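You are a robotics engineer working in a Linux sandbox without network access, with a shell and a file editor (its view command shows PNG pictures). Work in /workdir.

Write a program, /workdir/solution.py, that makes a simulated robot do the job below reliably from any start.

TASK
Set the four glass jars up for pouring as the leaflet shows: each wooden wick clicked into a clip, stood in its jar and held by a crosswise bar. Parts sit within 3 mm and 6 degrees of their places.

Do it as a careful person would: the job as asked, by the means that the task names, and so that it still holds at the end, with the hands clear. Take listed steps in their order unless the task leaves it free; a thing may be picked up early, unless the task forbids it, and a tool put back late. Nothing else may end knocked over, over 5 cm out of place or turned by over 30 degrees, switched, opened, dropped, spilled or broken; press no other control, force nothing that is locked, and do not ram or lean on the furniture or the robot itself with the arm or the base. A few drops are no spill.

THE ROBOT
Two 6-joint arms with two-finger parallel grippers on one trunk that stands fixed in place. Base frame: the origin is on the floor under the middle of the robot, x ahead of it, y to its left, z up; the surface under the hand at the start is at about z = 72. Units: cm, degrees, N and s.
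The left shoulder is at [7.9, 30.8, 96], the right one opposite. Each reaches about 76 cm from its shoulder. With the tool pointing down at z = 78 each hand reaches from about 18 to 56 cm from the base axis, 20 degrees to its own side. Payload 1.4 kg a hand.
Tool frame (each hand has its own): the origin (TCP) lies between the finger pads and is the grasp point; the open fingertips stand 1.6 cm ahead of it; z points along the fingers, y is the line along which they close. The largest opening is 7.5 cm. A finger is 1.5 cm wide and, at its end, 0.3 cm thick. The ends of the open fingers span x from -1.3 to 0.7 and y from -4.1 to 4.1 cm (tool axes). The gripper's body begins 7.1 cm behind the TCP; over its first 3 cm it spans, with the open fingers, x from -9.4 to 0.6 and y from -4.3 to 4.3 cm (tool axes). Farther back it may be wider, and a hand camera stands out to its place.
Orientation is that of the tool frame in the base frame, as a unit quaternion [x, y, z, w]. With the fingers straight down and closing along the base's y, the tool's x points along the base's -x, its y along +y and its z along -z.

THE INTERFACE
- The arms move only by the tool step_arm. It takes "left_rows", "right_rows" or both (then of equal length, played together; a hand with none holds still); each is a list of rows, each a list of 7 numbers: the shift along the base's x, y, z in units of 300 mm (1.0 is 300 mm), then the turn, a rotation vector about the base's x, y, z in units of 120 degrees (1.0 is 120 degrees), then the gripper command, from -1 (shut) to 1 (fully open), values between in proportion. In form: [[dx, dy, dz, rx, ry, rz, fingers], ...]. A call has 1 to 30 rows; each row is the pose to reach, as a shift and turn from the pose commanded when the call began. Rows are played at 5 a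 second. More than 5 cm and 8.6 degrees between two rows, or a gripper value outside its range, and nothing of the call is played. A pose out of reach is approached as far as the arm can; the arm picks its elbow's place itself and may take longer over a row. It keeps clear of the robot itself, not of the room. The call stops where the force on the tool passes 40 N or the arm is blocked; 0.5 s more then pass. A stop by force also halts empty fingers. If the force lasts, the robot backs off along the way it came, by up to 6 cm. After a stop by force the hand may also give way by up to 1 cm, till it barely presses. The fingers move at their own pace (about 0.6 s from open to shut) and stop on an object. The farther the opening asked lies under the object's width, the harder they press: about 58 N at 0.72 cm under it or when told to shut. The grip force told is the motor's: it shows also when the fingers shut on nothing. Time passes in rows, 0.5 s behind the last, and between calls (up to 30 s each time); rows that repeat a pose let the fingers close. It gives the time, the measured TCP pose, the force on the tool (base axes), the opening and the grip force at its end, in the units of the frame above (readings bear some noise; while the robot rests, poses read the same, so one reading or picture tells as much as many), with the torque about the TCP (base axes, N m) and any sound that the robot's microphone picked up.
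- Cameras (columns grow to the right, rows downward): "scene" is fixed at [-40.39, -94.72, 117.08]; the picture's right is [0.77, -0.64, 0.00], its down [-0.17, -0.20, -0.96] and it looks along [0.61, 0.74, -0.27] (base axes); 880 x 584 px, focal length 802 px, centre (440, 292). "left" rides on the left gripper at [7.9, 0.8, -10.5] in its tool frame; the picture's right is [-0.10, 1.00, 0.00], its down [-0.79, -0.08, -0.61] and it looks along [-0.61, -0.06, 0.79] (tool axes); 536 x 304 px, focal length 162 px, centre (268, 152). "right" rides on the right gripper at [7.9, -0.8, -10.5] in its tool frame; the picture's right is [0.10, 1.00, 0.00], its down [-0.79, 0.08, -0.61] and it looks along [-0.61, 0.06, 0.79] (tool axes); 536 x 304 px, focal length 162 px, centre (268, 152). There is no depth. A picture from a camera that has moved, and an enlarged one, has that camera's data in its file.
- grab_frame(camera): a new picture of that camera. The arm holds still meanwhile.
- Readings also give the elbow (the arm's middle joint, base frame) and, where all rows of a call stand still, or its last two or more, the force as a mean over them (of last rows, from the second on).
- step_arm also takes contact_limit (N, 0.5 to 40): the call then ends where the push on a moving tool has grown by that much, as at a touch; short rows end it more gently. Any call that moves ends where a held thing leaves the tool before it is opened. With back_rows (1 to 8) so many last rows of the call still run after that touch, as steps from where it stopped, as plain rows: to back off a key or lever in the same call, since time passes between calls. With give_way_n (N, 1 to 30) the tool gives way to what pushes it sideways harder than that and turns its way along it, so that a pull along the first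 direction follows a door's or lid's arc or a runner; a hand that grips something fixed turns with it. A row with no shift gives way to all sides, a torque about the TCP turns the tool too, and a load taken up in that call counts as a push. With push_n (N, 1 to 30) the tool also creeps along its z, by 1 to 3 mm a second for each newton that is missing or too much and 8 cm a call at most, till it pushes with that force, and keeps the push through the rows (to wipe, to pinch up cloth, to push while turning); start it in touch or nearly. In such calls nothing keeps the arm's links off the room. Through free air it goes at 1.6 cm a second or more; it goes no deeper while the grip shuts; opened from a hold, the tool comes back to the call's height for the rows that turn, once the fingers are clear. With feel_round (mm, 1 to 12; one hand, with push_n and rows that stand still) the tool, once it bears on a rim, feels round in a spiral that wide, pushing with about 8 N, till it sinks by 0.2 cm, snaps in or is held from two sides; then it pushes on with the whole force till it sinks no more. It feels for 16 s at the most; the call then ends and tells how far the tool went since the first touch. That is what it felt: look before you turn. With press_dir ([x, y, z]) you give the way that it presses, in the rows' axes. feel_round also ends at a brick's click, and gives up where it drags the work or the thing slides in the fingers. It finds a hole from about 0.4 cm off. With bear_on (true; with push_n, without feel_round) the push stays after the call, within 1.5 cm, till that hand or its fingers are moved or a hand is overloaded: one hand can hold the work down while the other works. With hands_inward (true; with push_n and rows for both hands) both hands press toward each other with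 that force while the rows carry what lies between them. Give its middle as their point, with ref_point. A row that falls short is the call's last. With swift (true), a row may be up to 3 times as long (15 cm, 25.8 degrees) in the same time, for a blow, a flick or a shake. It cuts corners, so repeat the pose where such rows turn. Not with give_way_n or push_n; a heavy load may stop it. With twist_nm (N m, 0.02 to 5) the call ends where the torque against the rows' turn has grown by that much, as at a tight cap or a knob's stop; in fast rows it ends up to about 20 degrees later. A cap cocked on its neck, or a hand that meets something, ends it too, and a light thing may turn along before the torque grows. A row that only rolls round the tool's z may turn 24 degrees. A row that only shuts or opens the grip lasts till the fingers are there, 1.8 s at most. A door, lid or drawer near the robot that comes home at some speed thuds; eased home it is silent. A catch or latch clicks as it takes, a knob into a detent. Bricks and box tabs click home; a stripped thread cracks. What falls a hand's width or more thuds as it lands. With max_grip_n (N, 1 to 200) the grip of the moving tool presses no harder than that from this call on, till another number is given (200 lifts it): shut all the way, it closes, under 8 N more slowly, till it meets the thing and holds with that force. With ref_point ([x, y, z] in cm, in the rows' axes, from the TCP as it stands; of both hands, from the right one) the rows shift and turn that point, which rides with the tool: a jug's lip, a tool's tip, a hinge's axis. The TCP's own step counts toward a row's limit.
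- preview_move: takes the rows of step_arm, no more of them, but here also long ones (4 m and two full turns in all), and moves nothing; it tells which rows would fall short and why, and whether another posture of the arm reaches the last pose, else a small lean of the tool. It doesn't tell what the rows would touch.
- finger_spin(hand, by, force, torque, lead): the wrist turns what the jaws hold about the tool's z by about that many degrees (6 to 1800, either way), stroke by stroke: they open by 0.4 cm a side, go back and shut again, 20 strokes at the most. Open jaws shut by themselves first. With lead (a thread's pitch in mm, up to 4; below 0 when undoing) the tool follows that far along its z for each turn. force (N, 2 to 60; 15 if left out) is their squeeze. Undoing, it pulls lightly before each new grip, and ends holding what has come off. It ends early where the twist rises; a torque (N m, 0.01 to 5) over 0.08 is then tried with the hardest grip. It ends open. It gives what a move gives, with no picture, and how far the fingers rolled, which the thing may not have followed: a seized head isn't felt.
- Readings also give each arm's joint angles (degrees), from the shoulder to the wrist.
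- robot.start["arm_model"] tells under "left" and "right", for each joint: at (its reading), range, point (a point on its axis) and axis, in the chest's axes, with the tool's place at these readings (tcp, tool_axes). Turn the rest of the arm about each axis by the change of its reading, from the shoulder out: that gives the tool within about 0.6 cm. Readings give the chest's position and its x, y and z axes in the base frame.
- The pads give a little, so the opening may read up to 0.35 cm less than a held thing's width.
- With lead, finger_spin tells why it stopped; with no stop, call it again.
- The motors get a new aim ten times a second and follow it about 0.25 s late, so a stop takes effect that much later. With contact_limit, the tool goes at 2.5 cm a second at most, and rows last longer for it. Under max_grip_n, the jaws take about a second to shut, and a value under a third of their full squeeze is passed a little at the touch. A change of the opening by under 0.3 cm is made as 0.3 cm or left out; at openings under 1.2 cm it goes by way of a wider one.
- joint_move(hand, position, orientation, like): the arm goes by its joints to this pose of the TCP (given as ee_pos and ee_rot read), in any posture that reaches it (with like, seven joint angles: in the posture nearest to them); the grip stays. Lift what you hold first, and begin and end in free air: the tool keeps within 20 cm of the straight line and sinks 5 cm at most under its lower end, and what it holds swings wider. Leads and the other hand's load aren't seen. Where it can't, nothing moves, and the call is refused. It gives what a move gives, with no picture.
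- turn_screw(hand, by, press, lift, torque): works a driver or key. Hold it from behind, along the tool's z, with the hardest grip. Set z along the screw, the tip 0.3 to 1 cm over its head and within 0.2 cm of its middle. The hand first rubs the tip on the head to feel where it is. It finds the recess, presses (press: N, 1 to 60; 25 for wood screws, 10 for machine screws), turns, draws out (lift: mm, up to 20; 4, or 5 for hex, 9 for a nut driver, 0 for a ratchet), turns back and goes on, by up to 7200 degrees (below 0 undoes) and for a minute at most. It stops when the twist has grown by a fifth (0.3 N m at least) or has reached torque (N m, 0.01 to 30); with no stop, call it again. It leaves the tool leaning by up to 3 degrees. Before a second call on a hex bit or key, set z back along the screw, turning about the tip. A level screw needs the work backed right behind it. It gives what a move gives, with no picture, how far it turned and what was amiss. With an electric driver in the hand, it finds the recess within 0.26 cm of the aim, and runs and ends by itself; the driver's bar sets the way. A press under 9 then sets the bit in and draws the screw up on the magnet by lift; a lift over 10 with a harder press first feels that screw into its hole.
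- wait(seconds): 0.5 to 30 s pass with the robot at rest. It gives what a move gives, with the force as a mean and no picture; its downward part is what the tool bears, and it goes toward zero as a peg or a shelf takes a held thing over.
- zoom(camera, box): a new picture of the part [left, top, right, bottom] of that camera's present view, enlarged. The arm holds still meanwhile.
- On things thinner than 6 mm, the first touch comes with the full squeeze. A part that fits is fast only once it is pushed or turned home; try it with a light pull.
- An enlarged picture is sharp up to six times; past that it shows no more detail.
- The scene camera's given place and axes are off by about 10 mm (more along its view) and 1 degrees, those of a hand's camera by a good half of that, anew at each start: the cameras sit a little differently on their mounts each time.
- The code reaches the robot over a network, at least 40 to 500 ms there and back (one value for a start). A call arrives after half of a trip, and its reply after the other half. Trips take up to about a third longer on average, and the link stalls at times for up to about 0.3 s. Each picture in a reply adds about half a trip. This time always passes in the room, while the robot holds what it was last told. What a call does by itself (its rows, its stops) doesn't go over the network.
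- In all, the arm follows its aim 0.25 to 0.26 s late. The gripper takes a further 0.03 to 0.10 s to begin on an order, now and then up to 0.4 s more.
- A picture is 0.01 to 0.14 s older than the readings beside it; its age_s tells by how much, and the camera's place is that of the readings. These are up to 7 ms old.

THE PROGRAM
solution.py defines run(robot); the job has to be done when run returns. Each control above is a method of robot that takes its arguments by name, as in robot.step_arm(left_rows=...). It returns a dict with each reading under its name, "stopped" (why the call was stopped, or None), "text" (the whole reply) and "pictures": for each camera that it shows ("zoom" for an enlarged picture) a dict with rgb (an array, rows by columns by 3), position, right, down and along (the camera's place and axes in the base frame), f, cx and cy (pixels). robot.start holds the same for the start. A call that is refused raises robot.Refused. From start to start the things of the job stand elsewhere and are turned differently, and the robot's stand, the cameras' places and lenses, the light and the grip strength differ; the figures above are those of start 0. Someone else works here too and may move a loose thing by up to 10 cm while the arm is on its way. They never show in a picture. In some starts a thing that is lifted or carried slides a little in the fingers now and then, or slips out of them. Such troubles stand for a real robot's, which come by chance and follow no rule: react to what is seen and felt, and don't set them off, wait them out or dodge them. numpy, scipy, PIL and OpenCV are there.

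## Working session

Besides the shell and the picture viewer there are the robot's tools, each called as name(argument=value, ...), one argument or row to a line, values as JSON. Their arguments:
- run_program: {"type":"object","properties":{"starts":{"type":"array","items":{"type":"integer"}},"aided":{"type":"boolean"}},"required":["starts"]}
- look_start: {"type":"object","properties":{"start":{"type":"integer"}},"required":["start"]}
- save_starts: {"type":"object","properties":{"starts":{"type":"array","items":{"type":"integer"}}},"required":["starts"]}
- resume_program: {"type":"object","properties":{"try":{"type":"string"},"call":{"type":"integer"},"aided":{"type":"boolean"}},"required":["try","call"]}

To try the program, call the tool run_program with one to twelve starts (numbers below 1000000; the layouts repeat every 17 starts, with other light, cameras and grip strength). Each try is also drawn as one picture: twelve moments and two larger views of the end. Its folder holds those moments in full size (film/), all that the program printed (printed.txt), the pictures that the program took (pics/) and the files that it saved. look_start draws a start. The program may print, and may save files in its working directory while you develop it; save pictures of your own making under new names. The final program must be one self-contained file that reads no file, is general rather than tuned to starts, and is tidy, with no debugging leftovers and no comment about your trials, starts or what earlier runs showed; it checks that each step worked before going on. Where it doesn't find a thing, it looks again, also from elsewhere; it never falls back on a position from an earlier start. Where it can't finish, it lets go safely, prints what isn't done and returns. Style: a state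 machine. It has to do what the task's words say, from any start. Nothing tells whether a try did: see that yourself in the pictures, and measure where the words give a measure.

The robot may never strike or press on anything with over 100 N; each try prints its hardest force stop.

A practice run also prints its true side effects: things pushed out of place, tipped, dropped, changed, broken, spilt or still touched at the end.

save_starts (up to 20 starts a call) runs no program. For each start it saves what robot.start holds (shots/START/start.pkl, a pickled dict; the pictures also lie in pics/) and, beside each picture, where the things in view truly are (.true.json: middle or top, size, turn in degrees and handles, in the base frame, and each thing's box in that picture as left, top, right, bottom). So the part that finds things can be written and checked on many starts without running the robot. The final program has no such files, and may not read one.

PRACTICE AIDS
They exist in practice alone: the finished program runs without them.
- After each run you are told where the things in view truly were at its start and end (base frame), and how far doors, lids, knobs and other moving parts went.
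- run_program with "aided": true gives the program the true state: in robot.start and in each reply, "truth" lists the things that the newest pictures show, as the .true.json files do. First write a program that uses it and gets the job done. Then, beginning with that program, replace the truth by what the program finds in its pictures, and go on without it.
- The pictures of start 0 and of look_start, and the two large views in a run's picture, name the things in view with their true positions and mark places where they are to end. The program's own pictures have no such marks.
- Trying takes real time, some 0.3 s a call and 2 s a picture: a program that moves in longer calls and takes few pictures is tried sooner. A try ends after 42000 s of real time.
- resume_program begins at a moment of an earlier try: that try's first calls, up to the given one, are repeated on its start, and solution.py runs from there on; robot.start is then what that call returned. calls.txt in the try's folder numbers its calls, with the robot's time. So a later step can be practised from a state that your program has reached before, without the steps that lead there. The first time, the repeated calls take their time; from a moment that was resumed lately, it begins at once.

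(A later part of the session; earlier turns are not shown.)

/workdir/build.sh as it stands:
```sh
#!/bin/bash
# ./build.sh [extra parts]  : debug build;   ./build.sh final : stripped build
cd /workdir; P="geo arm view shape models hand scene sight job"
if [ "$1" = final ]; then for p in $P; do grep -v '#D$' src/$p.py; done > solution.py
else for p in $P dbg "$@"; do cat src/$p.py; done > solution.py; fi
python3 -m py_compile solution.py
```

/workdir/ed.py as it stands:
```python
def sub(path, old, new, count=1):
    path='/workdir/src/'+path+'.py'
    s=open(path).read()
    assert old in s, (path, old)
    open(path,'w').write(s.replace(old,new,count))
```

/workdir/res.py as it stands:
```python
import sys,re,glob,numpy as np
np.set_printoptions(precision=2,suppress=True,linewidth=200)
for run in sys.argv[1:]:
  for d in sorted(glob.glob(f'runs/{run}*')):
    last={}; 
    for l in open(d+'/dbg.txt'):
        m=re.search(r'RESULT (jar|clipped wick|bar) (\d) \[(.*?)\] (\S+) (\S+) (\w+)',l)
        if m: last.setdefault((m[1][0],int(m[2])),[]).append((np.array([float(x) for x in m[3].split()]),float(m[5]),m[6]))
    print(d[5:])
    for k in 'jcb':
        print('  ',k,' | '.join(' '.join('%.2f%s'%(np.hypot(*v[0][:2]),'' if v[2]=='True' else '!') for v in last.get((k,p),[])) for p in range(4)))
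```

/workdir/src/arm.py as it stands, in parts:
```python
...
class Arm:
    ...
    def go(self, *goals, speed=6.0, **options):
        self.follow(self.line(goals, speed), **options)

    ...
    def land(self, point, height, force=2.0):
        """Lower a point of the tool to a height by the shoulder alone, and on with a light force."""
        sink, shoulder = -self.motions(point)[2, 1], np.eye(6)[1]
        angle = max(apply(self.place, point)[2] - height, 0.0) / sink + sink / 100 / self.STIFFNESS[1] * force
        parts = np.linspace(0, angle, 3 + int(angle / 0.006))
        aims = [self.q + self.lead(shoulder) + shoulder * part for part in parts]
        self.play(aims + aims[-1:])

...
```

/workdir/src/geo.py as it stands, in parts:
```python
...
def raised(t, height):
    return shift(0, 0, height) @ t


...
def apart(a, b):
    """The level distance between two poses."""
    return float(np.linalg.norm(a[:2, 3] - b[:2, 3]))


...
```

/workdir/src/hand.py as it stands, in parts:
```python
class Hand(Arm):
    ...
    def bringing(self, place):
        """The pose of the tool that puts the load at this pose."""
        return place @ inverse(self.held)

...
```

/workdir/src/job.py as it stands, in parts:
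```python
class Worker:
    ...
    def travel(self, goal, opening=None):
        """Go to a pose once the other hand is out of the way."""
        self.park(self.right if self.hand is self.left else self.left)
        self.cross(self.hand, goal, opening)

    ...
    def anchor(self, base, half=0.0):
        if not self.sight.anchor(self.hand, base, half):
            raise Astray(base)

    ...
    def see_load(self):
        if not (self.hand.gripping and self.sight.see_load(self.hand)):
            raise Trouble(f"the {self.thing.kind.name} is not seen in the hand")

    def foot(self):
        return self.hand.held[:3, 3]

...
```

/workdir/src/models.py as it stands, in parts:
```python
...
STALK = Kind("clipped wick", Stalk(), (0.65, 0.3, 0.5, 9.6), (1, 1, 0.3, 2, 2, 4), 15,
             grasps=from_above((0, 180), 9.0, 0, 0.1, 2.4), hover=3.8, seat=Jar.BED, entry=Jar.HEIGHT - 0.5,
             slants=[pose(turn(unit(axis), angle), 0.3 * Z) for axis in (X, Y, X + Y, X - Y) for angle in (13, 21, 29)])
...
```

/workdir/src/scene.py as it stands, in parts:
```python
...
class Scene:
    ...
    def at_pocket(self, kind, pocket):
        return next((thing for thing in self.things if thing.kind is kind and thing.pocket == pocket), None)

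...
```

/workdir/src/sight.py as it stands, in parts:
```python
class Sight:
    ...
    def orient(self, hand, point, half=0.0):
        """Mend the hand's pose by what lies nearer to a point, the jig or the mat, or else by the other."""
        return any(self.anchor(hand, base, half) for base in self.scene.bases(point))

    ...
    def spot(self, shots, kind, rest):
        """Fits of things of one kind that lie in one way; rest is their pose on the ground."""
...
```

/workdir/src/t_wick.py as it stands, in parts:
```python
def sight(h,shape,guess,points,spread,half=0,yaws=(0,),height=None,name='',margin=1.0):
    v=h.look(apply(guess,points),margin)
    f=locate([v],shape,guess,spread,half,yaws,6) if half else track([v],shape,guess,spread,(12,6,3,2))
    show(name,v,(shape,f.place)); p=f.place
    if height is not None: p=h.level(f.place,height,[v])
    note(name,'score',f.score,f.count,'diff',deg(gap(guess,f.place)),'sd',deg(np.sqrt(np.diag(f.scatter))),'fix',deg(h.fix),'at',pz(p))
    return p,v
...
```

View /workdir/runs/036_start81/film.png

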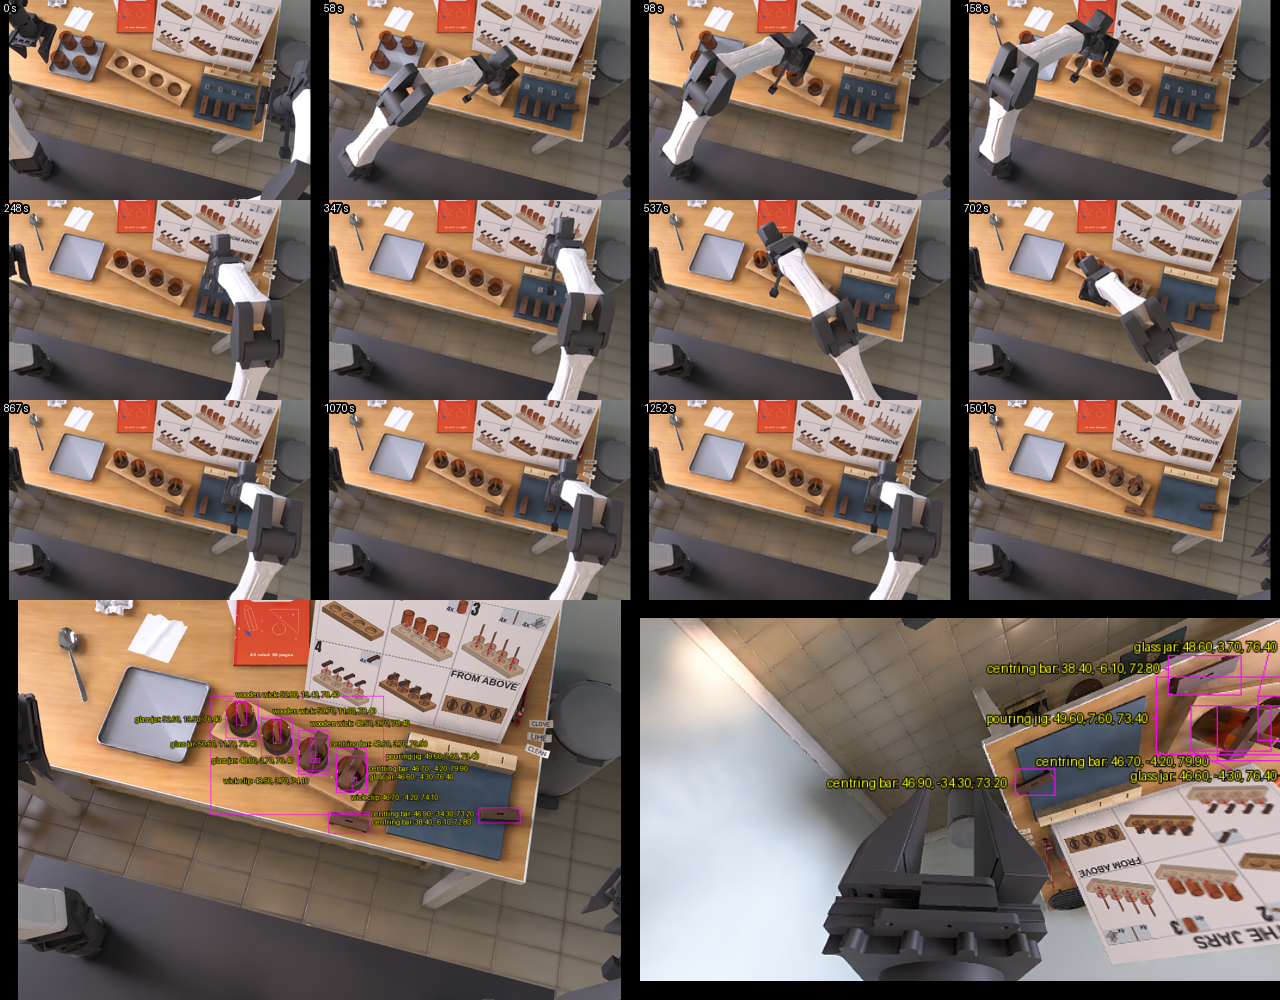

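```bash
cd /workdir && cat dm.py src/dbg.py; ls runs/036_start81 | head; ls runs/036_start81 | wc -l; sed -n 1,40p src/sight.py; tail -8 src/scene.py
```

```text
import sys,glob,cv2,numpy as np
# dm.py run first last [cols] : montage of debug pictures
d=glob.glob(f'/workdir/runs/{sys.argv[1]}*')[0]; ns=[]
for a in sys.argv[2].split(','):
    p=[int(x) for x in a.split('-')]; ns+=list(range(p[0],p[-1]+1))
cols=int(sys.argv[3]) if len(sys.argv)>3 else 3
ims=[cv2.imread(f'{d}/d{n:03d}.jpg') for n in ns]; ims=[cv2.resize(i,(536,304)) for i in ims if i is not None]
while len(ims)%cols: ims.append(np.zeros_like(ims[0]))
cv2.imwrite('/workdir/v/m.jpg',np.vstack([np.hstack(ims[i:i+cols]) for i in range(0,len(ims),cols)]),[1,90])

import pickle
np.set_printoptions(precision=2,suppress=True,linewidth=200)
class DBG:
    n=0; calls=0; robot=None; f=None; clock=0
def deg(g): return np.r_[g[:3],np.degrees(g[3:])]
def pz(t): return np.r_[t[:3,3],np.degrees(np.cross(Z,t[:3,2])[:2]),heading(t)]
def note(*a):
    if DBG.f is None: DBG.f=open('dbg.txt','w')
    print('[%d c%d]'%(DBG.n,DBG.calls),*[round(float(x),2) if isinstance(x,(float,np.floating)) else x for x in a],file=DBG.f,flush=True)
def pack(view): return dict(rgb=view.rgb,eye=view.eye,f=view.f,centre=view.centre,hidden=view.hidden,told=view.told)
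def show(name,view,*items,keep=True):
    DBG.n+=1; im=view.rgb[:,:,::-1].copy()
    for (shape,place),col in zip(items,[(0,255,0),(255,255,0),(0,255,255),(255,0,255)]*9):
        for u in traces(view,shape,place)[1]: cv2.circle(im,tuple(int(round(x*16)) for x in u),8,col,-1,cv2.LINE_AA,4)
    cv2.putText(im,'%d %s'%(DBG.n,name),(4,298),0,0.5,(0,255,255),1)
    cv2.imwrite('d%03d.jpg'%DBG.n,im,[1,90])
    if keep:
        d=pack(view); d['rgb']=cv2.imencode('.png',view.rgb)[1]; d['hidden']=cv2.imencode('.png',view.hidden)[1]
        with open('views.pkl','ab') as f: pickle.dump((DBG.n,name,d,[(type(s).__name__,p) for s,p in items]),f)
class Spy:
    def __init__(s,robot): s.r=robot; s.start=robot.start; s.Refused=robot.Refused; s.calls=0; s.truth=robot.start.get('truth')
    def __getattr__(s,name):
        def call(**k):
            o=getattr(s.r,name)(**k); s.calls+=1; DBG.clock=o.get('clock',DBG.clock); DBG.calls=s.calls
            if o.get('truth'): s.truth=o['truth']
            odd=[l[:200] for l in o['text'].split('\n') if l.strip() and not l.startswith(('clock','left_','right_','chest','left joints','right joints'))]
            if o['stopped'] or (odd and name not in ('zoom','grab_frame')) or [l for l in odd if 'sound' in l or 'hear' in l]: note('REPLY',name,o['stopped'],odd,[k for k in o if not k.startswith(('clock','left_','right_','chest','text','stopped','pictures','truth'))])
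            return o
        return call
calls.txt
d001.jpg
d002.jpg
d003.jpg
d004.jpg
d005.jpg
d006.jpg
d007.jpg
d008.jpg
d009.jpg
686


class Sight:
    """Finds the things with the hands' cameras and keeps the scene and the hands' poses true."""
    GOOD = 0.52
    THREADED = Threaded()

    def __init__(self, scene):
        self.scene, self.latest = scene, None

    def look(self, hand, points=None, margin=1.0, hide=()):
        """A picture without the hand's load."""
        load = [apply(hand.carried, hand.load.kind.shape.corners)] if hand.load else []
        self.latest = hand.look(points, margin, load + list(hide))
        return self.latest

    def shape_of(self, kind, place):
        """What shows of a thing at this pose."""
        scene = self.scene
        if kind is JIG:
            return Jig([thing.pocket for thing in scene.things if thing.kind is JAR and thing.pocket is not None])
        if kind is JAR and distances(apply(place, Z), scene.jig.place, JIG.bulk) == 0:
            return Jig.JAR
        if kind is STALK and any(thing.kind is BAR and apart(thing.place, place) < 1 for thing in scene.things):
            return self.THREADED
        return kind.shape

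    def discover(self, hand, kind, guess, half):
        """Search widely for the jig or the mat. Gives its pose, or None."""
        view, shape = self.look(hand), self.shape_of(kind, guess)
        yaws = range(-48, 49, 4) if kind is JIG else range(-24, 25, 4)
        spread = (3, 3, 1.5, 4, 4, 5)
        fits = candidates(view, shape, guess, spread, half, yaws, 14, 0.7)
        for fit in fits if kind is KIT else ():
            grid = np.mgrid[Kit.NEAR + 1:-2:1.0, 1 - Kit.SIDE:Kit.SIDE:1.0, MAT:1].reshape(3, -1).T
            pixels = view.project(apply(fit.place, grid))
            blue = view.warmth(pixels[view.shows(pixels)]) < 0
            fit.score *= min(1.0, 0.35 + blue.sum() / max(len(blue), 100))
        fit = best(fits)
        show('discover', view, (shape, fit.place))  #D
        for rank, (cost, spot) in enumerate(sorted(self.spots(thing, grasp), key=guess)):
            if rank > 15 and choice[0] < self.RELAY or rank > 150 and choice[0] < 50:
                break
            effort, place = self.putting(hand, kind, grasp, spot, 2.5, [thing])
            if cost + effort < choice[0]:
                cost += effort + self.onward(taker, Thing(kind, spot @ grasp.rest), pocket)
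                choice = min(choice, (cost, place), key=lambda option: option[0])
        return choice
```

```bash
cd /workdir && python3 dm.py 036_start81 276,278,283,286,293,303 2; grep -h -A8 "== set_down" runs/03[3-6]*/dbg.txt | grep -m400 "anchor" | awk '{print $4,$5,int($6*20)/20}' | sort | uniq -c
```

```text
      4 left jig 0.6
      2 left jig 0.65
      3 left jig 0.7
      1 left jig 0.75
      2 left mat 0.45
      1 left mat 0.5
      1 left mat 0.55
      3 left mat 0.6
      7 left mat 0.65
      6 left mat 0.7
      3 right jig 0.3
      6 right jig 0.35
      7 right jig 0.4
      2 right jig 0.45
      2 right jig 0.5
      5 right jig 0.55
     15 right jig 0.6
     43 right jig 0.65
     35 right jig 0.7
     25 right jig 0.75
      3 right jig 0.8
     20 right mat 0
      1 right mat 0.25
      1 right mat 0.3
      1 right mat 0.5
     13 right mat 0.55
     53 right mat 0.6
     56 right mat 0.65
     44 right mat 0.7
     33 right mat 0.75
      2 right mat 0.8
```

View /workdir/v/m.jpg

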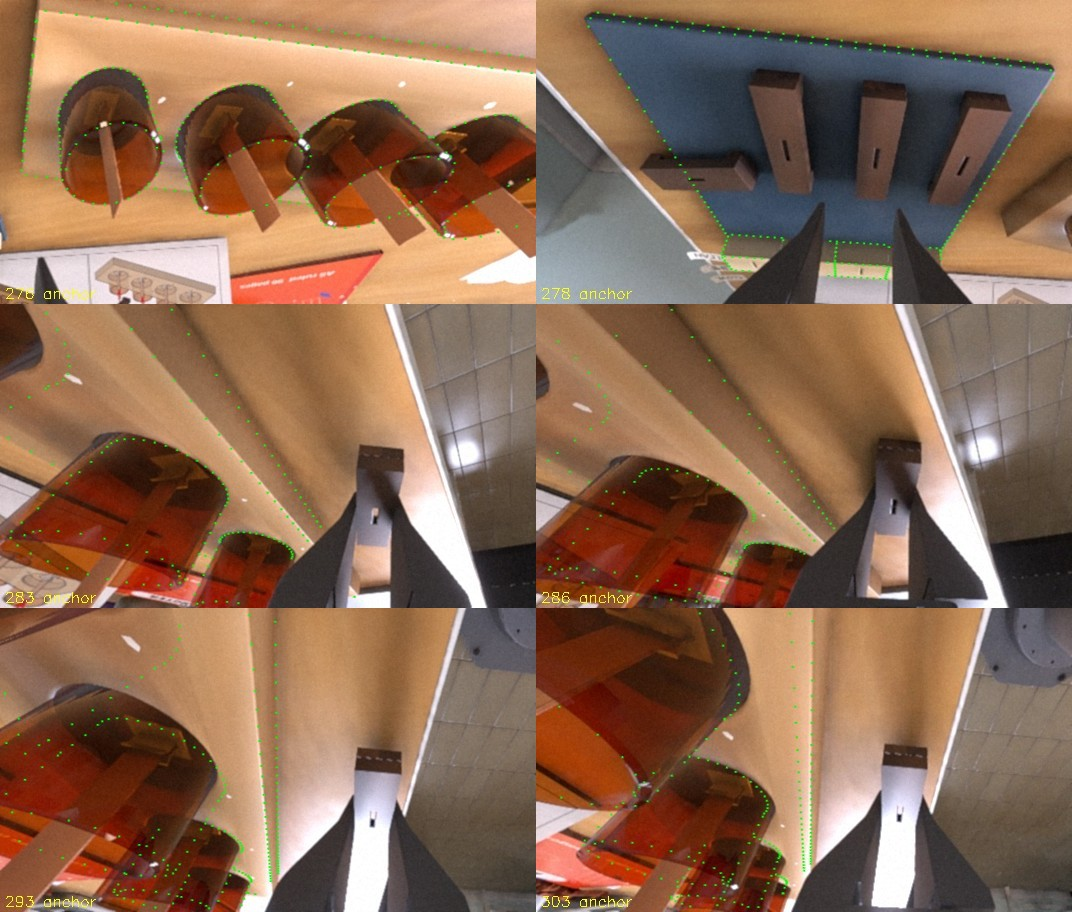

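```bash
cd /workdir && python3 res.py 036; for s in 75 76 78; do grep -n "RESULT.*False\|TROUBLE" runs/036_start$s/dbg.txt | cut -c1-150; echo; done
```

```text
036_start71
   j 0.06 | 0.07 | 0.02 | 0.08
   c 0.08 0.06 0.10 0.08 | 0.06 0.07 0.05 0.06 | 0.05 0.04 0.03 0.04 | 0.09 0.06 0.06 0.05
   b 0.03 0.04 | 0.08 0.09 | 0.07 0.05 | 0.04 0.03
036_start72
   j 0.06 | 0.06 | 0.06 | 0.10
   c 0.06 0.07 0.05 0.05 | 0.01 0.02 0.02 0.02 | 0.07 0.08 0.06 0.07 | 0.08 0.09 0.07 0.06
   b 0.11 0.12 | 0.04 0.08 | 0.04 0.03 | 0.15 0.14
036_start73
   j 0.02 | 0.05 | 0.07 | 0.10
   c 0.09 0.13 0.13 0.14 | 0.16 0.16 0.16 0.17 | 0.10 0.06 0.05 0.06 | 0.07 0.05 0.06 0.08
   b 0.15 0.12 | 0.10 0.13 | 0.08 0.09 | 0.08 0.09
036_start74
   j 0.10 | 0.04 | 0.08 | 0.04
   c 0.03 0.17 0.06 0.06 | 0.07 0.07 0.16 0.16 | 0.12 0.09 0.17 0.17 | 0.13 0.13 0.14 0.14
   b 0.06 0.05 | 0.16 0.19 | 0.09 0.09 | 0.05 0.05
036_start75
   j 0.01 0.12 0.17 | 0.05 | 0.07 | 0.12
   c 0.16 0.17 0.53! 0.55! 0.16 0.04 0.23! 0.38! 0.06 0.16 0.21 0.02 | 0.11 0.10 0.14 0.16 | 0.14 0.15 0.13 0.12 | 0.13 0.12 0.10 0.13
   b 0.11 0.05 0.02 0.04 | 0.05 0.07 | 0.15 0.16 | 0.12 0.10
036_start76
   j 0.02 0.08 | 0.13 | 0.08 | 0.13
   c 0.13 0.04 0.25! 0.25! 0.11 0.10 0.08 0.09 | 0.04 0.04 0.04 0.05 | 0.11 0.12 0.08 0.07 | 0.14 0.14 0.07 0.04
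   b 0.08 0.14 0.15 | 0.07 0.05 | 0.08 0.11 | 0.09 0.14
036_start77
   j 0.13 | 0.02 | 0.07 | 0.11
   c 0.04 0.11 0.09 0.05 | 0.16 0.18 0.18 0.19 | 0.06 0.07 0.01 0.02 | 0.08 0.12 0.17 0.18
   b 0.16 0.19 | 0.09 0.08 | 0.16 0.06 | 0.12 0.11
036_start78
   j 0.05 | 0.05 0.08 | 0.12 0.07 | 0.10
   c 0.06 0.04 0.07 0.05 | 0.09 0.09 0.24! 0.24! 0.09 0.09 0.06 0.07 | 0.12 0.13 0.24! 0.24! 0.06 0.07 0.06 0.07 | 0.07 0.08 0.06 0.06
   b 0.06 0.10 | 0.14 0.10 0.11 | 0.12 0.08 0.09 | 0.07 0.09
036_start79
   j 0.08 | 0.04 | 0.04 | 0.11
   c 0.09 0.09 0.09 0.08 | 0.07 0.07 0.12 0.12 | 0.08 0.11 0.13 0.12 | 0.06 0.05 0.10 0.09
   b 0.04 0.06 | 0.08 0.08 | 0.06 0.07 | 0.04 0.02
036_start80
   j 0.05 | 0.06 | 0.05 | 0.01
   c 0.16 0.16 0.11 0.09 | 0.15 0.13 0.23! 0.18 0.20 | 0.16 0.15 0.05 0.15 | 0.05 0.06 0.14 0.14
   b 0.10 0.09 | 0.07 0.05 | 0.06 0.06 | 0.05 0.03
036_start81
   j 0.05 | 0.04 | 0.07 | 0.03
   c 0.14 | 0.07 | 0.18 0.18 0.14 0.15 | 0.11 0.10 0.08 0.10
   b  |  | 0.05 0.06 | 0.13 0.15
036_start82
   j 0.04 | 0.08 | 0.05 | 0.09
   c 0.09 0.09 0.08 0.06 | 0.02 0.03 0.13 0.13 | 0.17 0.17 0.07 0.07 | 0.06 0.08 0.03 0.05
   b 0.01 0.06 | 0.06 0.06 | 0.08 0.05 | 0.12 0.12
887:[294 c584] RESULT clipped wick 0 [-0.5   0.17  0.37] 1.36 0.36 False
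896:[297 c588] RESULT clipped wick 0 [-0.5   0.22  0.35] 1.18 0.26 False
899:[298 c589] TROUBLE the bar does not sit right
1067:[348 c696] RESULT clipped wick 0 [-0.17  0.15  0.  ] 0.15 -0.21 False
1076:[351 c700] RESULT clipped wick 0 [-0.29  0.25  0.22] 0.75 -0.42 False
1079:[352 c701] TROUBLE the bar does not sit right

893:[288 c601] RESULT clipped wick 0 [-0.25  0.05  0.  ] 0.44 -0.13 False
902:[291 c605] RESULT clipped wick 0 [-0.25  0.03  0.  ] 0.27 0.44 False
905:[292 c606] TROUBLE the bar does not sit right
1087:[346 c720] TROUBLE a bar is not where it was

953:[313 c622] RESULT clipped wick 1 [-0.14  0.19  0.  ] 0.17 -1.4 False
962:[316 c626] RESULT clipped wick 1 [-0.14  0.19  0.  ] 0.35 -1.63 False
965:[317 c627] TROUBLE the bar does not sit right
1179:[381 c763] RESULT clipped wick 2 [-0.1  -0.22 -0.  ] 0.35 -0.33 False
1188:[384 c767] RESULT clipped wick 2 [-0.1  -0.22 -0.  ] 0.37 -0.2 False
1191:[385 c768] TROUBLE the bar does not sit right
```

```bash
cd /workdir && sed -n 850,899p runs/036_start75/dbg.txt | cut -c1-170; echo; sed -n 1035,1079p runs/036_start75/dbg.txt | cut -c1-170 | grep -v flatten; echo;  sed -n 925,965p runs/036_start78/dbg.txt | cut -c1-170| grep -v flatten
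```

```text
[282 c560] == deliver 661.2
[283 c561] load bar 0.7 100 [ 0.01 -0.03 -0.01 -0.19  0.07 -0.33] in hand [0.11 0.01 0.06 0.23 0.57 0.26] width 2.12
[283 c561] seating 0.0
[283 c561] == install 661.2
[283 c561] travel left [ 49.26  29.53  87.77   0.3  -20.13   0.5 ] height 88.86 q [ 3. 25. 96. 35. 90.  2.]
[283 c562]   miss [ 0.    0.15  0.05  0.01 -0.08  0.09] [-1.  1.  1. -1.  1.  1.] [-0.05 -0.03 -0.13] [ 1.1 -0.6 -0.7]
[284 c563] anchor left jig 0.66 337 [-0.62 -1.12  0.53 -0.41 -0.01 -0.18] fix [ 0.53  1.66 -0.58  2.61  1.43  1.04]
[284 c564]   flatten 0.65 0.59 [49.41 24.17 73.82  0.32  0.38  0.23] [49.57 24.1  73.55  0.   -0.25  0.46]
[285 c564] find clipped wick 0.65 295 [-0.03 -0.02  0.01 -0.06 -0.11  0.01] at [49.41 24.17 73.82  0.32  0.38  0.23]
[285 c564] RESULT clipped wick 0 [-0.12  0.12  0.27] 0.49 0.01 True
[285 c564] travel left [ 49.28  24.03  86.27   0.3  -20.13   0.5 ] height 89.27 q [ 9. 29. 95. 33. 92.  8.]
[285 c565]   miss [ 0.21  0.36 -0.03  0.57  0.13  0.02] [ 1.  1.  1. -1.  1.  1.] [-0.3  -0.08 -0.3 ] [ 1.9 -0.5  0.2]
[286 c566] anchor left jig 0.67 336 [ 0.08  0.18 -0.13 -0.3   0.2  -0.06] fix [-0.08  0.54 -0.05  2.59  0.98  1.02]
[287 c567] load bar 0.68 100 [ 0.09 -0.   -0.1  -0.04 -0.4   0.15] in hand [0.06 0.01 0.19 0.22 0.16 0.11] width 2.12
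[287 c568]   miss [-0.12 -0.06  0.1  -0.41 -0.06  0.04] [ 1.  1.  1. -1.  1.  1.] [0.13 0.05 0.03] [-2.2  1.  -0.7]
[288 c569] anchor left jig 0.66 330 [-0.01  0.09 -0.06 -0.01 -0.16  0.08] fix [ 0.    0.72 -0.18  2.75  0.66  1.08]
[288 c569] steer 0.21 [0.2  0.07]
[288 c570]   trim [0.2  0.07] [0.12 0.41] [ 0.08 -0.01  0.02  0.4  -0.03 -0.  ] -1.36
[289 c571] anchor left jig 0.66 333 [-0.    0.05  0.03  0.08  0.04  0.09] fix [-0.    0.81 -0.24  2.59  0.7   1.14]
[289 c571] steer 0.08 [-0.01  0.08]
[289 c572]   miss [-0.2  -0.09  0.2  -0.1   0.    0.02] [ 1.  1.  1. -1.  0.  0.] [-0.04  0.16 -0.02] [ 0.5 -0.4 -0.5]
[290 c573] anchor left jig 0.66 315 [-0.09 -0.09  0.02  0.01 -0.4  -0.11] fix [-0.01  0.86 -0.21  2.64  0.8   1.2 ]
[290 c573] steer 0.24 [-0.22  0.08]
[290 c574]   trim [-0.22  0.08] [ 0.   -0.55] [-0.09  0.02 -0.02 -0.62 -0.03 -0.05] -1.32
[290 c575]   trim [0.05 0.1 ] [0.14 0.  ] [ 0.09 -0.04 -0.    0.02  0.02  0.05] -1.32
[291 c576] anchor left jig 0.66 309 [ 0.01  0.   -0.05 -0.04  0.07 -0.03] fix [-0.09  0.76 -0.19  2.24  0.82  1.08]
[291 c576] steer 0.07 [0.07 0.03]
[291 c577] entered [ 0.03  0.07  0.27 -0.03 -0.4   0.1 ]
[292 c578] anchor left jig 0.67 309 [ 0.02 -0.04  0.11  0.    0.04 -0.02] fix [-0.08  0.77 -0.24  2.31  0.77  1.07]
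[292 c578] seated [ 0.05  0.03  0.38 -0.03 -0.37  0.08] [-3.1  0.2  2.2]
[292 c581]   miss [-0.03  0.   -0.23  0.    0.01 -0.08] [ 0. -1. -1.  1.  0.  0.] [0.13 0.01 0.12] [-0.6  0.  -0.2]
[292 c581] == inspect 689.3
[292 c581] travel left [ 49.36  29.56  88.1    0.26 -20.34   0.38] height 88.1 q [ 1. 27. 94. 36. 90.  1.]
[292 c582]   miss [-0.21 -0.07  0.05 -0.41  0.15  0.09] [-1. -1.  1. -1. -1. -1.] [0.16 0.19 0.07] [ 1.1 -0.1  0.4]
[293 c583] anchor left jig 0.65 305 [-0.03 -0.02  0.07  0.3   0.44  0.35] fix [-0.06  0.73 -0.12  2.35  0.76  1.04]
[293 c584]   flatten 0.54 0.45 [49.02 24.22 73.92  0.21  1.35  0.58] [49.23 24.12 73.55 -0.19  0.41  1.11]
[294 c584] find clipped wick 0.54 245 [-0.39  0.05  0.09 -0.1   0.97  0.35] at [49.02 24.22 73.92  0.21  1.35  0.58]
[294 c584] RESULT clipped wick 0 [-0.5   0.17  0.37] 1.36 0.36 False
[294 c585]   flatten 0.68 0.62 [  49.45   24.14   79.25    1.07    0.74 -179.7 ] [  49.55   24.07   79.13    0.19    0.12 -179.48]
[295 c585] find bar 0.68 168 [-0.13  0.08 -0.34  1.11  1.14  0.01] at [  49.45   24.14   79.25    1.07    0.74 -179.7 ]
[295 c585] RESULT bar 0 [-0.07  0.09  0.12] 1.3 0.08 True
[295 c585] travel left [ 49.35  32.06  88.1    0.26 -20.34   0.38] height 88.1 q [-2. 27. 95. 35. 88. -3.]
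[295 c586]   miss [ 0.05 -0.17  0.23 -0.26 -0.11 -0.09] [-1. -1.  1. -1. -1. -1.] [ 0.   -0.07  0.03] [3.9 0.4 0.3]
[296 c587] anchor left jig 0.64 293 [-0.05 -0.2  -0.02 -0.08 -0.25 -0.2 ] fix [-0.08  0.7  -0.05  2.79  1.16  1.25]
[296 c588]   flatten 0.61 0.5 [49.03 24.26 73.9   0.19  1.16  0.48] [49.23 24.12 73.55 -0.33  0.33  0.88]
[297 c588] find clipped wick 0.61 236 [ 0.01  0.04 -0.02 -0.03 -0.18 -0.1 ] at [49.03 24.26 73.9   0.19  1.16  0.48]
[297 c588] RESULT clipped wick 0 [-0.5   0.22  0.35] 1.18 0.26 False
[298 c589] find jar 0.52 78 [-0.09  0.07  0.12 -0.02  0.55  0.  ] at [ 49.43  24.12  73.11   0.02  -0.14 -39.7 ]
[298 c589] RESULT jar 0 [-0.09  0.08  0.08] 0.14 0 True
[298 c589] TROUBLE the bar does not sit right

[337 c674] travel left [ 49.12  29.55  87.75   0.16 -19.76   0.23] height 88.69 q [ 2. 26. 95. 36. 90.  2.]
[337 c675]   miss [-0.01 -0.19 -0.   -0.32 -0.17 -0.31] [-1.  1.  1. -1. -1. -1.] [ 0.16 -0.03  0.17] [-1.  -0.1  0.1]
[338 c676] anchor left jig 0.65 341 [-0.27 -0.92  0.21 -0.04  0.17  0.25] fix [ 0.21  1.44 -0.27  2.48  0.85  0.77]
[339 c677] find clipped wick 0.65 0 [ 0.14 -0.08 -0.27 -0.37 -0.6   0.33] at [49.55 24.08 73.55 -0.   -0.19  0.57]
[339 c677] RESULT clipped wick 0 [0.02 0.03 0.  ] 0.19 0.35 True
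[339 c677] travel left [ 49.14  24.05  86.25   0.16 -19.76   0.23] height 87.75 q [ 9. 29. 95. 33. 92.  7.]
[339 c678]   miss [ 0.03  0.1  -0.28  0.14  0.05  0.08] [ 1.  1.  1. -1.  1.  1.] [ 0.08 -0.02  0.06] [-0.4  1.5 -0.7]
[340 c679] anchor left jig 0.68 334 [ 0.03  0.28 -0.19 -0.29 -0.21  0.04] fix [-0.06  0.53 -0.06  2.65  0.9   1.02]
[341 c680] load bar 0.7 98 [ 0.02  0.   -0.02 -0.03  0.06  0.04] in hand [-0.05 -0.01  0.12  0.1   0.23 -0.04] width 2.12
[341 c681]   miss [-0.24 -0.2   0.26 -0.32 -0.19 -0.12] [ 1.  1.  1. -1.  1.  1.] [0.04 0.13 0.05] [-2.7  1.1 -1.4]
[342 c682] anchor left jig 0.67 331 [0.03 0.03 0.05 0.11 0.19 0.08] fix [-0.03  0.81 -0.25  2.41  0.67  1.15]
[342 c682] steer 0.15 [0.08 0.13]
[342 c683]   trim [0.08 0.13] [0.18 0.  ] [ 0.27 -0.02 -0.    0.01  0.03  0.01] -1.66
[343 c684] anchor left jig 0.67 334 [-0.01 -0.03 -0.03 -0.06 -0.07 -0.06] fix [-0.    0.84 -0.2   2.61  0.78  1.2 ]
[343 c684] steer 0.11 [ 0.05 -0.09]
[343 c685]   miss [-0.03 -0.1   0.18 -0.26  0.13 -0.09] [ 0.  1.  1. -1.  1.  0.] [0.03 0.07 0.01] [-2.7  0.7  0.3]
[344 c686] anchor left jig 0.67 313 [-0.07 -0.03  0.03  0.03 -0.38 -0.06] fix [-0.01  0.81 -0.23  2.53  0.71  1.16]
[344 c686] steer 0.15 [-0.14  0.06]
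[344 c687]   trim [-0.14  0.06] [ 0.   -0.36] [ 0.09 -0.04 -0.02 -0.53  0.11  0.02] -1.57
[345 c688] anchor left jig 0.67 310 [ 0.01  0.04 -0.04 -0.08  0.02  0.02] fix [-0.08  0.78 -0.2   2.16  0.77  1.08]
[345 c688] steer 0.11 [0.11 0.02]
[345 c689] entered [ 0.13  0.07  0.39  0.06 -0.66  0.01]
[346 c690] anchor left jig 0.66 310 [ 0.01 -0.06  0.11  0.11  0.01 -0.08] fix [-0.07  0.81 -0.24  2.17  0.7   1.12]
[346 c690] seated [ 0.14  0.01  0.5   0.16 -0.64 -0.07] [-3.   0.4  2.1]
[346 c693]   miss [ 0.09  0.01 -0.    0.01  0.09 -0.01] [ 0. -1. -1.  1.  0.  0.] [-0.01 -0.04 -0.01] [1.6 0.3 1.3]
[346 c693] == inspect 831.9
[346 c693] travel left [ 49.22  29.48  88.     0.36 -20.49  -0.13] height 88.0 q [ 2. 27. 95. 35. 90.  0.]
[346 c694]   miss [-0.25  0.21 -0.17 -0.11  0.26  0.23] [-1. -1.  1. -1. -1. -1.] [ 0.12  0.25 -0.05] [-0.3  0.1 -0.8]
[347 c695] anchor left jig 0.65 307 [-0.01 -0.08  0.08  0.18  0.5   0.41] fix [-0.05  0.75 -0.12  2.19  0.76  1.01]
[348 c696] find clipped wick 0.54 0 [-0.19  0.12  0.    0.15  0.14 -0.56] at [49.36 24.2  73.55  0.15 -0.04  0.01]
[348 c696] RESULT clipped wick 0 [-0.17  0.15  0.  ] 0.15 -0.21 False
[349 c697] find bar 0.67 0 [-0.11  0.02 -0.59 -0.02  0.87 -0.45] at [ 49.58  24.04  79.13   0.16   0.15 179.62]
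[349 c697] RESULT bar 0 [ 0.05 -0.    0.  ] 0.22 -0.59 True
[349 c697] travel left [ 49.21  31.98  88.     0.36 -20.49  -0.13] height 88.0 q [-2. 26. 96. 34. 89. -3.]
[349 c698]   miss [ 0.08 -0.07  0.21 -0.17  0.02 -0.03] [-1. -1.  1. -1. -1. -1.] [-0.04 -0.06 -0.05] [ 0.4  0.  -1.3]
[350 c699] anchor left jig 0.64 297 [-0.06 -0.24  0.02  0.02 -0.09 -0.31] fix [-0.07  0.67 -0.04  2.69  1.08  1.33]
[351 c700] find clipped wick 0.61 235 [-0.12  0.1   0.22  0.4   0.56 -0.22] at [49.24 24.29 73.77  0.55  0.51 -0.2 ]
[351 c700] RESULT clipped wick 0 [-0.29  0.25  0.22] 0.75 -0.42 False
[352 c701] find jar 0.51 78 [-0.04  0.02  0.02  0.15  0.3   0.  ] at [ 49.39  24.15  73.13   0.17   0.16 -39.7 ]
[352 c701] RESULT jar 0 [-0.14  0.1   0.1 ] 0.23 0 True
[352 c701] TROUBLE the bar does not sit right

[304 c602] RESULT clipped wick 1 [0.07 0.05 0.  ] 0.09 -0.29 True
[304 c602] travel left [ 46.92  12.27  86.03   0.27 -20.46   1.34] height 87.53 q [24. 34. 88. 39. 98. 20.]
[304 c603]   miss [ 0.05  0.01  0.03  0.17  0.17 -0.18] [ 1.  1.  1. -1.  1.  1.] [-0.08  0.06 -0.03] [-1.   0.3 -0.5]
[305 c604] anchor left jig 0.73 320 [-0.08  0.05 -0.02  0.02 -0.29 -0.01] fix [-0.09 -0.06  0.07  0.17  1.03  3.98]
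[306 c605] load bar 0.75 83 [ 0.09 -0.   -0.07  0.01 -0.52  0.05] in hand [-0.05  0.03 -0.06  0.05  0.41  0.71] width 2.12
[306 c606]   miss [ 0.07 -0.04 -0.37  0.09 -0.04  0.13] [-1.  1. -1. -1. -1.  1.] [ 0.13 -0.15  0.2 ] [-0.3 -1.1 -0.9]
[307 c607] anchor left jig 0.73 321 [ 0.07 -0.06  0.01  0.08  0.33 -0.  ] fix [-0.17 -0.01  0.06 -0.11  1.16  3.93]
[307 c607] steer 0.29 [ 0.12 -0.26]
[307 c608]   trim [ 0.12 -0.26] [-0.24  0.46] [-0.19  0.   -0.02  0.37  0.09  0.02] -1.15
[308 c609] anchor left jig 0.73 322 [-0.02  0.03 -0.01 -0.11 -0.1  -0.02] fix [-0.1  -0.07  0.07  0.23  1.11  3.94]
[308 c609] steer 0.03 [ 0.03 -0.  ]
[308 c610]   miss [-0.08  0.22 -0.47  0.33 -0.09 -0.63] [ 1.  1.  1. -1.  1. -1.] [0.11 0.04 0.03] [ 3.  -1.5  0.4]
[309 c611] anchor left jig 0.74 311 [ 0.01  0.06 -0.02  0.14 -0.12  0.06] fix [-0.12 -0.03  0.06  0.09  1.04  3.94]
[309 c611] steer 0.16 [0.   0.16]
[309 c612]   trim [0.   0.16] [ 0.18 -0.13] [ 0.18  0.01 -0.02  0.18  0.09 -0.04] -1.3
[309 c613]   trim [-0.1   0.09] [ 0.   -0.29] [-0.05  0.01  0.02 -0.26 -0.04 -0.02] -1.32
[310 c614] anchor left jig 0.73 311 [ 0.04  0.06  0.02 -0.07 -0.02  0.17] fix [-0.12  0.02  0.05  0.04  1.23  3.94]
[310 c614] steer 0.13 [0.04 0.13]
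[310 c615] entered [ 0.03  0.1   0.41  0.47  0.27 -0.53]
[311 c616] anchor left jig 0.74 312 [ 0.02  0.02  0.04 -0.04 -0.12  0.04] fix [-0.07  0.08  0.07  0.01  1.23  4.13]
[311 c616] seated [ 0.05  0.12  0.46  0.43  0.15 -0.49] [-3.1  0.8  2.4]
[311 c619]   miss [ 0.01  0.37 -0.03  0.04  0.06  0.02] [ 0. -1. -1.  1.  0.  0.] [-0.06  0.03 -0.26] [ 1.6 -0.3 -0.3]
[311 c619] == inspect 806.3
[311 c619] travel left [ 46.84  17.95  87.5    0.64 -19.59   0.68] height 87.5 q [17. 29. 92. 40. 95. 13.]
[311 c620]   miss [-0.34  0.2  -0.12  0.23  0.13  0.03] [-1. -1.  1. -1. -1. -1.] [ 0.02  0.29 -0.1 ] [ 1.3  1.1 -0.2]
[312 c621] anchor left jig 0.73 322 [ 0.04  0.02 -0.02 -0.02  0.33  0.14] fix [-0.05  0.1   0.11 -0.1   1.25  4.16]
[313 c622] find clipped wick 0.55 0 [-0.21  0.14  0.    0.06  0.06 -1.12] at [47.05 12.5  73.55  0.09  0.14 -0.87]
[313 c622] RESULT clipped wick 1 [-0.14  0.19  0.  ] 0.17 -1.4 False
[314 c623] find bar 0.66 0 [-0.13 -0.02 -0.51 -0.16  0.13 -0.14] at [ 47.15  12.44  79.13   0.21   0.23 179.98]
[314 c623] RESULT bar 1 [-0.04  0.13 -0.  ] 0.31 -0.56 True
[314 c623] travel left [ 46.81  20.45  87.5    0.64 -19.59   0.68] height 87.38 q [14. 27. 95. 38. 94. 10.]
[314 c624]   miss [ 0.02  0.01 -0.   -0.27  0.04 -0.13] [-1. -1.  1. -1. -1. -1.] [ 0.11 -0.02  0.01] [ 2.4 -0.6  0. ]
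[315 c625] anchor left jig 0.72 315 [-0.03 -0.16  0.04  0.13  0.07 -0.18] fix [-0.01  0.12  0.09  0.23  1.19  4.33]
[316 c626] find clipped wick 0.57 0 [ 0.   -0.    0.    0.16  0.11 -0.23] at [47.05 12.5  73.55  0.26  0.24 -1.1 ]
[316 c626] RESULT clipped wick 1 [-0.14  0.19  0.  ] 0.35 -1.63 False
[317 c627] find jar 0.49 77 [ 0.03 -0.06 -0.09 -0.01 -0.55  0.  ] at [ 47.17  12.23  72.96  -0.04  -0.04 -59.67]
[317 c627] RESULT jar 1 [-0.02 -0.08 -0.07] 0.06 0 True
[317 c627] TROUBLE the bar does not sit right
```

```bash
cd /workdir && ls runs/036_start80 | grep -v "^d[0-9]*.jpg"; ls runs/036_start80/film | head -30; ls runs/036_start80/pics | tail -3; grep -c . runs/036_start80/printed.txt; grep "RESULT" runs/036_start80/dbg.txt | tail -8; grep "after" runs/036_start80/dbg.txt
```

```text
calls.txt
dbg.txt
film
film.png
pics
printed.txt
solution.py
views.pkl
00_0s.png
01_44s.png
02_83s.png
03_106s.png
04_152s.png
05_216s.png
06_304s.png
07_422s.png
08_584s.png
09_685s.png
10_802s.png
11_926s.png
694_zoom.png
695_zoom.json
695_zoom.png
1
[323 c628] RESULT clipped wick 0 [ 0.09 -0.    0.  ] 0.23 0.2 True
[324 c629] RESULT bar 0 [ 0.02  0.09 -0.  ] 0.3 0.46 True
[326 c632] RESULT clipped wick 1 [-0.2  -0.    0.04] 0.92 0.36 True
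[327 c633] RESULT bar 1 [ 0.05  0.01 -0.  ] 0.19 0.09 True
[329 c636] RESULT clipped wick 2 [ 0.13 -0.08  0.  ] 0.44 -0.25 True
[330 c637] RESULT bar 2 [-0.01 -0.06  0.  ] 0.17 0.87 True
[332 c640] RESULT clipped wick 3 [ 0.13 -0.06  0.  ] 0.09 0.83 True
[333 c641] RESULT bar 3 [0.01 0.03 0.  ] 0.17 -0.3 True
[4 c14] after [  40.47   26.5    72.      0.      0.   -105.69] [49.34 -4.21 72.    0.    0.   -0.04]
```

```bash
cd /workdir && cp -r src old/src_ctx12a && python3 - <<'EOF'
from ed import sub
sub('job','''        """Stand the load on a free spot. A spot at which this fails is not used again."""
        hand, thing, grasp, scene, point = self.hand, self.thing, self.hand.grasp, self.scene, self.target[:3, 3]
        scene.blocked.append(self.target)
        self.travel(hand.bringing(raised(self.target, thing.kind.lift)))
        self.sight.orient(hand, point, 2.5)
        self.see_load()
        hand.go(hand.bringing(raised(self.target, 0.5)))
        if grasp.makeshift:
            hand.land(self.foot(), point[2] - 0.3)
        elif''','''        """Stand the load on a free spot, by touch if no bearing can be taken there. A spot that fails is shunned."""
        hand, thing, grasp, scene, point = self.hand, self.thing, self.hand.grasp, self.scene, self.target[:3, 3]
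        scene.blocked.append(self.target)
        self.travel(self.over_target(thing.kind.lift))
        sure = self.sight.orient(hand, point, 2.5)
        if not sure:
            self.travel(self.over_target(12))
            self.sight.orient(hand, point, 2.5)
            self.travel(self.over_target(thing.kind.lift))
        self.see_load()
        hand.go(self.over_target(0.5 if sure else 0.9))
        if grasp.makeshift or not sure:
            hand.land(self.foot(), point[2] - 0.3)
        elif''')
sub('job','''    def set_down(self):
''','''    def over_target(self, height):
        """The pose of the tool that holds the load so high over where it is to go."""
        return self.hand.bringing(raised(self.target, height))

    def set_down(self):
''')
sub('job','''        hand, thing, kind, jig, seat = self.hand, self.thing, self.thing.kind, self.scene.jig, self.target

        def over(height):
            return hand.bringing(raised(seat, height))

        def measure():
            self.anchor(jig)
''','''        hand, thing, kind, jig, seat = self.hand, self.thing, self.thing.kind, self.scene.jig, self.target
        over, measure = self.over_target, lambda: self.anchor(jig)
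''')
sub('scene','''            if room > least and all(apart(place, other) > 2.5 for other in scene.blocked):
                yield cost + 0.5 * max(least + 1.6 - room, 0), place
''','''            if room > least:
                failures = sum(apart(place, other) < 3.5 for other in scene.blocked)
                yield cost + 0.5 * max(least + 1.6 - room, 0) + 3 * failures, place
''')
EOF
grep -n "def install" -A14 src/job.py; ./build.sh
```

```text
488:    def install(self):
489-        """Put the load in its place at the pocket."""
490-        hand, thing, kind, jig, seat = self.hand, self.thing, self.thing.kind, self.scene.jig, self.target
491-        over, measure = self.over_target, lambda: self.anchor(jig)
492-
493-        stalk = self.scene.at_pocket(STALK, self.pocket)
494-        if kind is BAR and self.amiss([stalk], over(kind.approach)):
495-            raise Trouble("the wick does not stand ready for its bar")
496-        self.travel(over(kind.approach))
497-        self.anchor(jig, 2.5)
498-        self.see_load()
499-        hand.go(over(kind.entry + 0.6))
500-        if kind is JAR:
501-            down = self.plug(seat, measure)
502-        elif kind is STALK:
```

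```bash
cd /workdir && python3 - <<'EOF'
from ed import sub
sub('job','''        over, measure = self.over_target, lambda: self.anchor(jig)

        stalk = self.scene.at_pocket(STALK, self.pocket)
''','''        over, stalk = self.over_target, self.scene.at_pocket(STALK, self.pocket)

        def measure():
            self.anchor(jig)

''')
EOF
./build.sh
```

```text
(no output)
```

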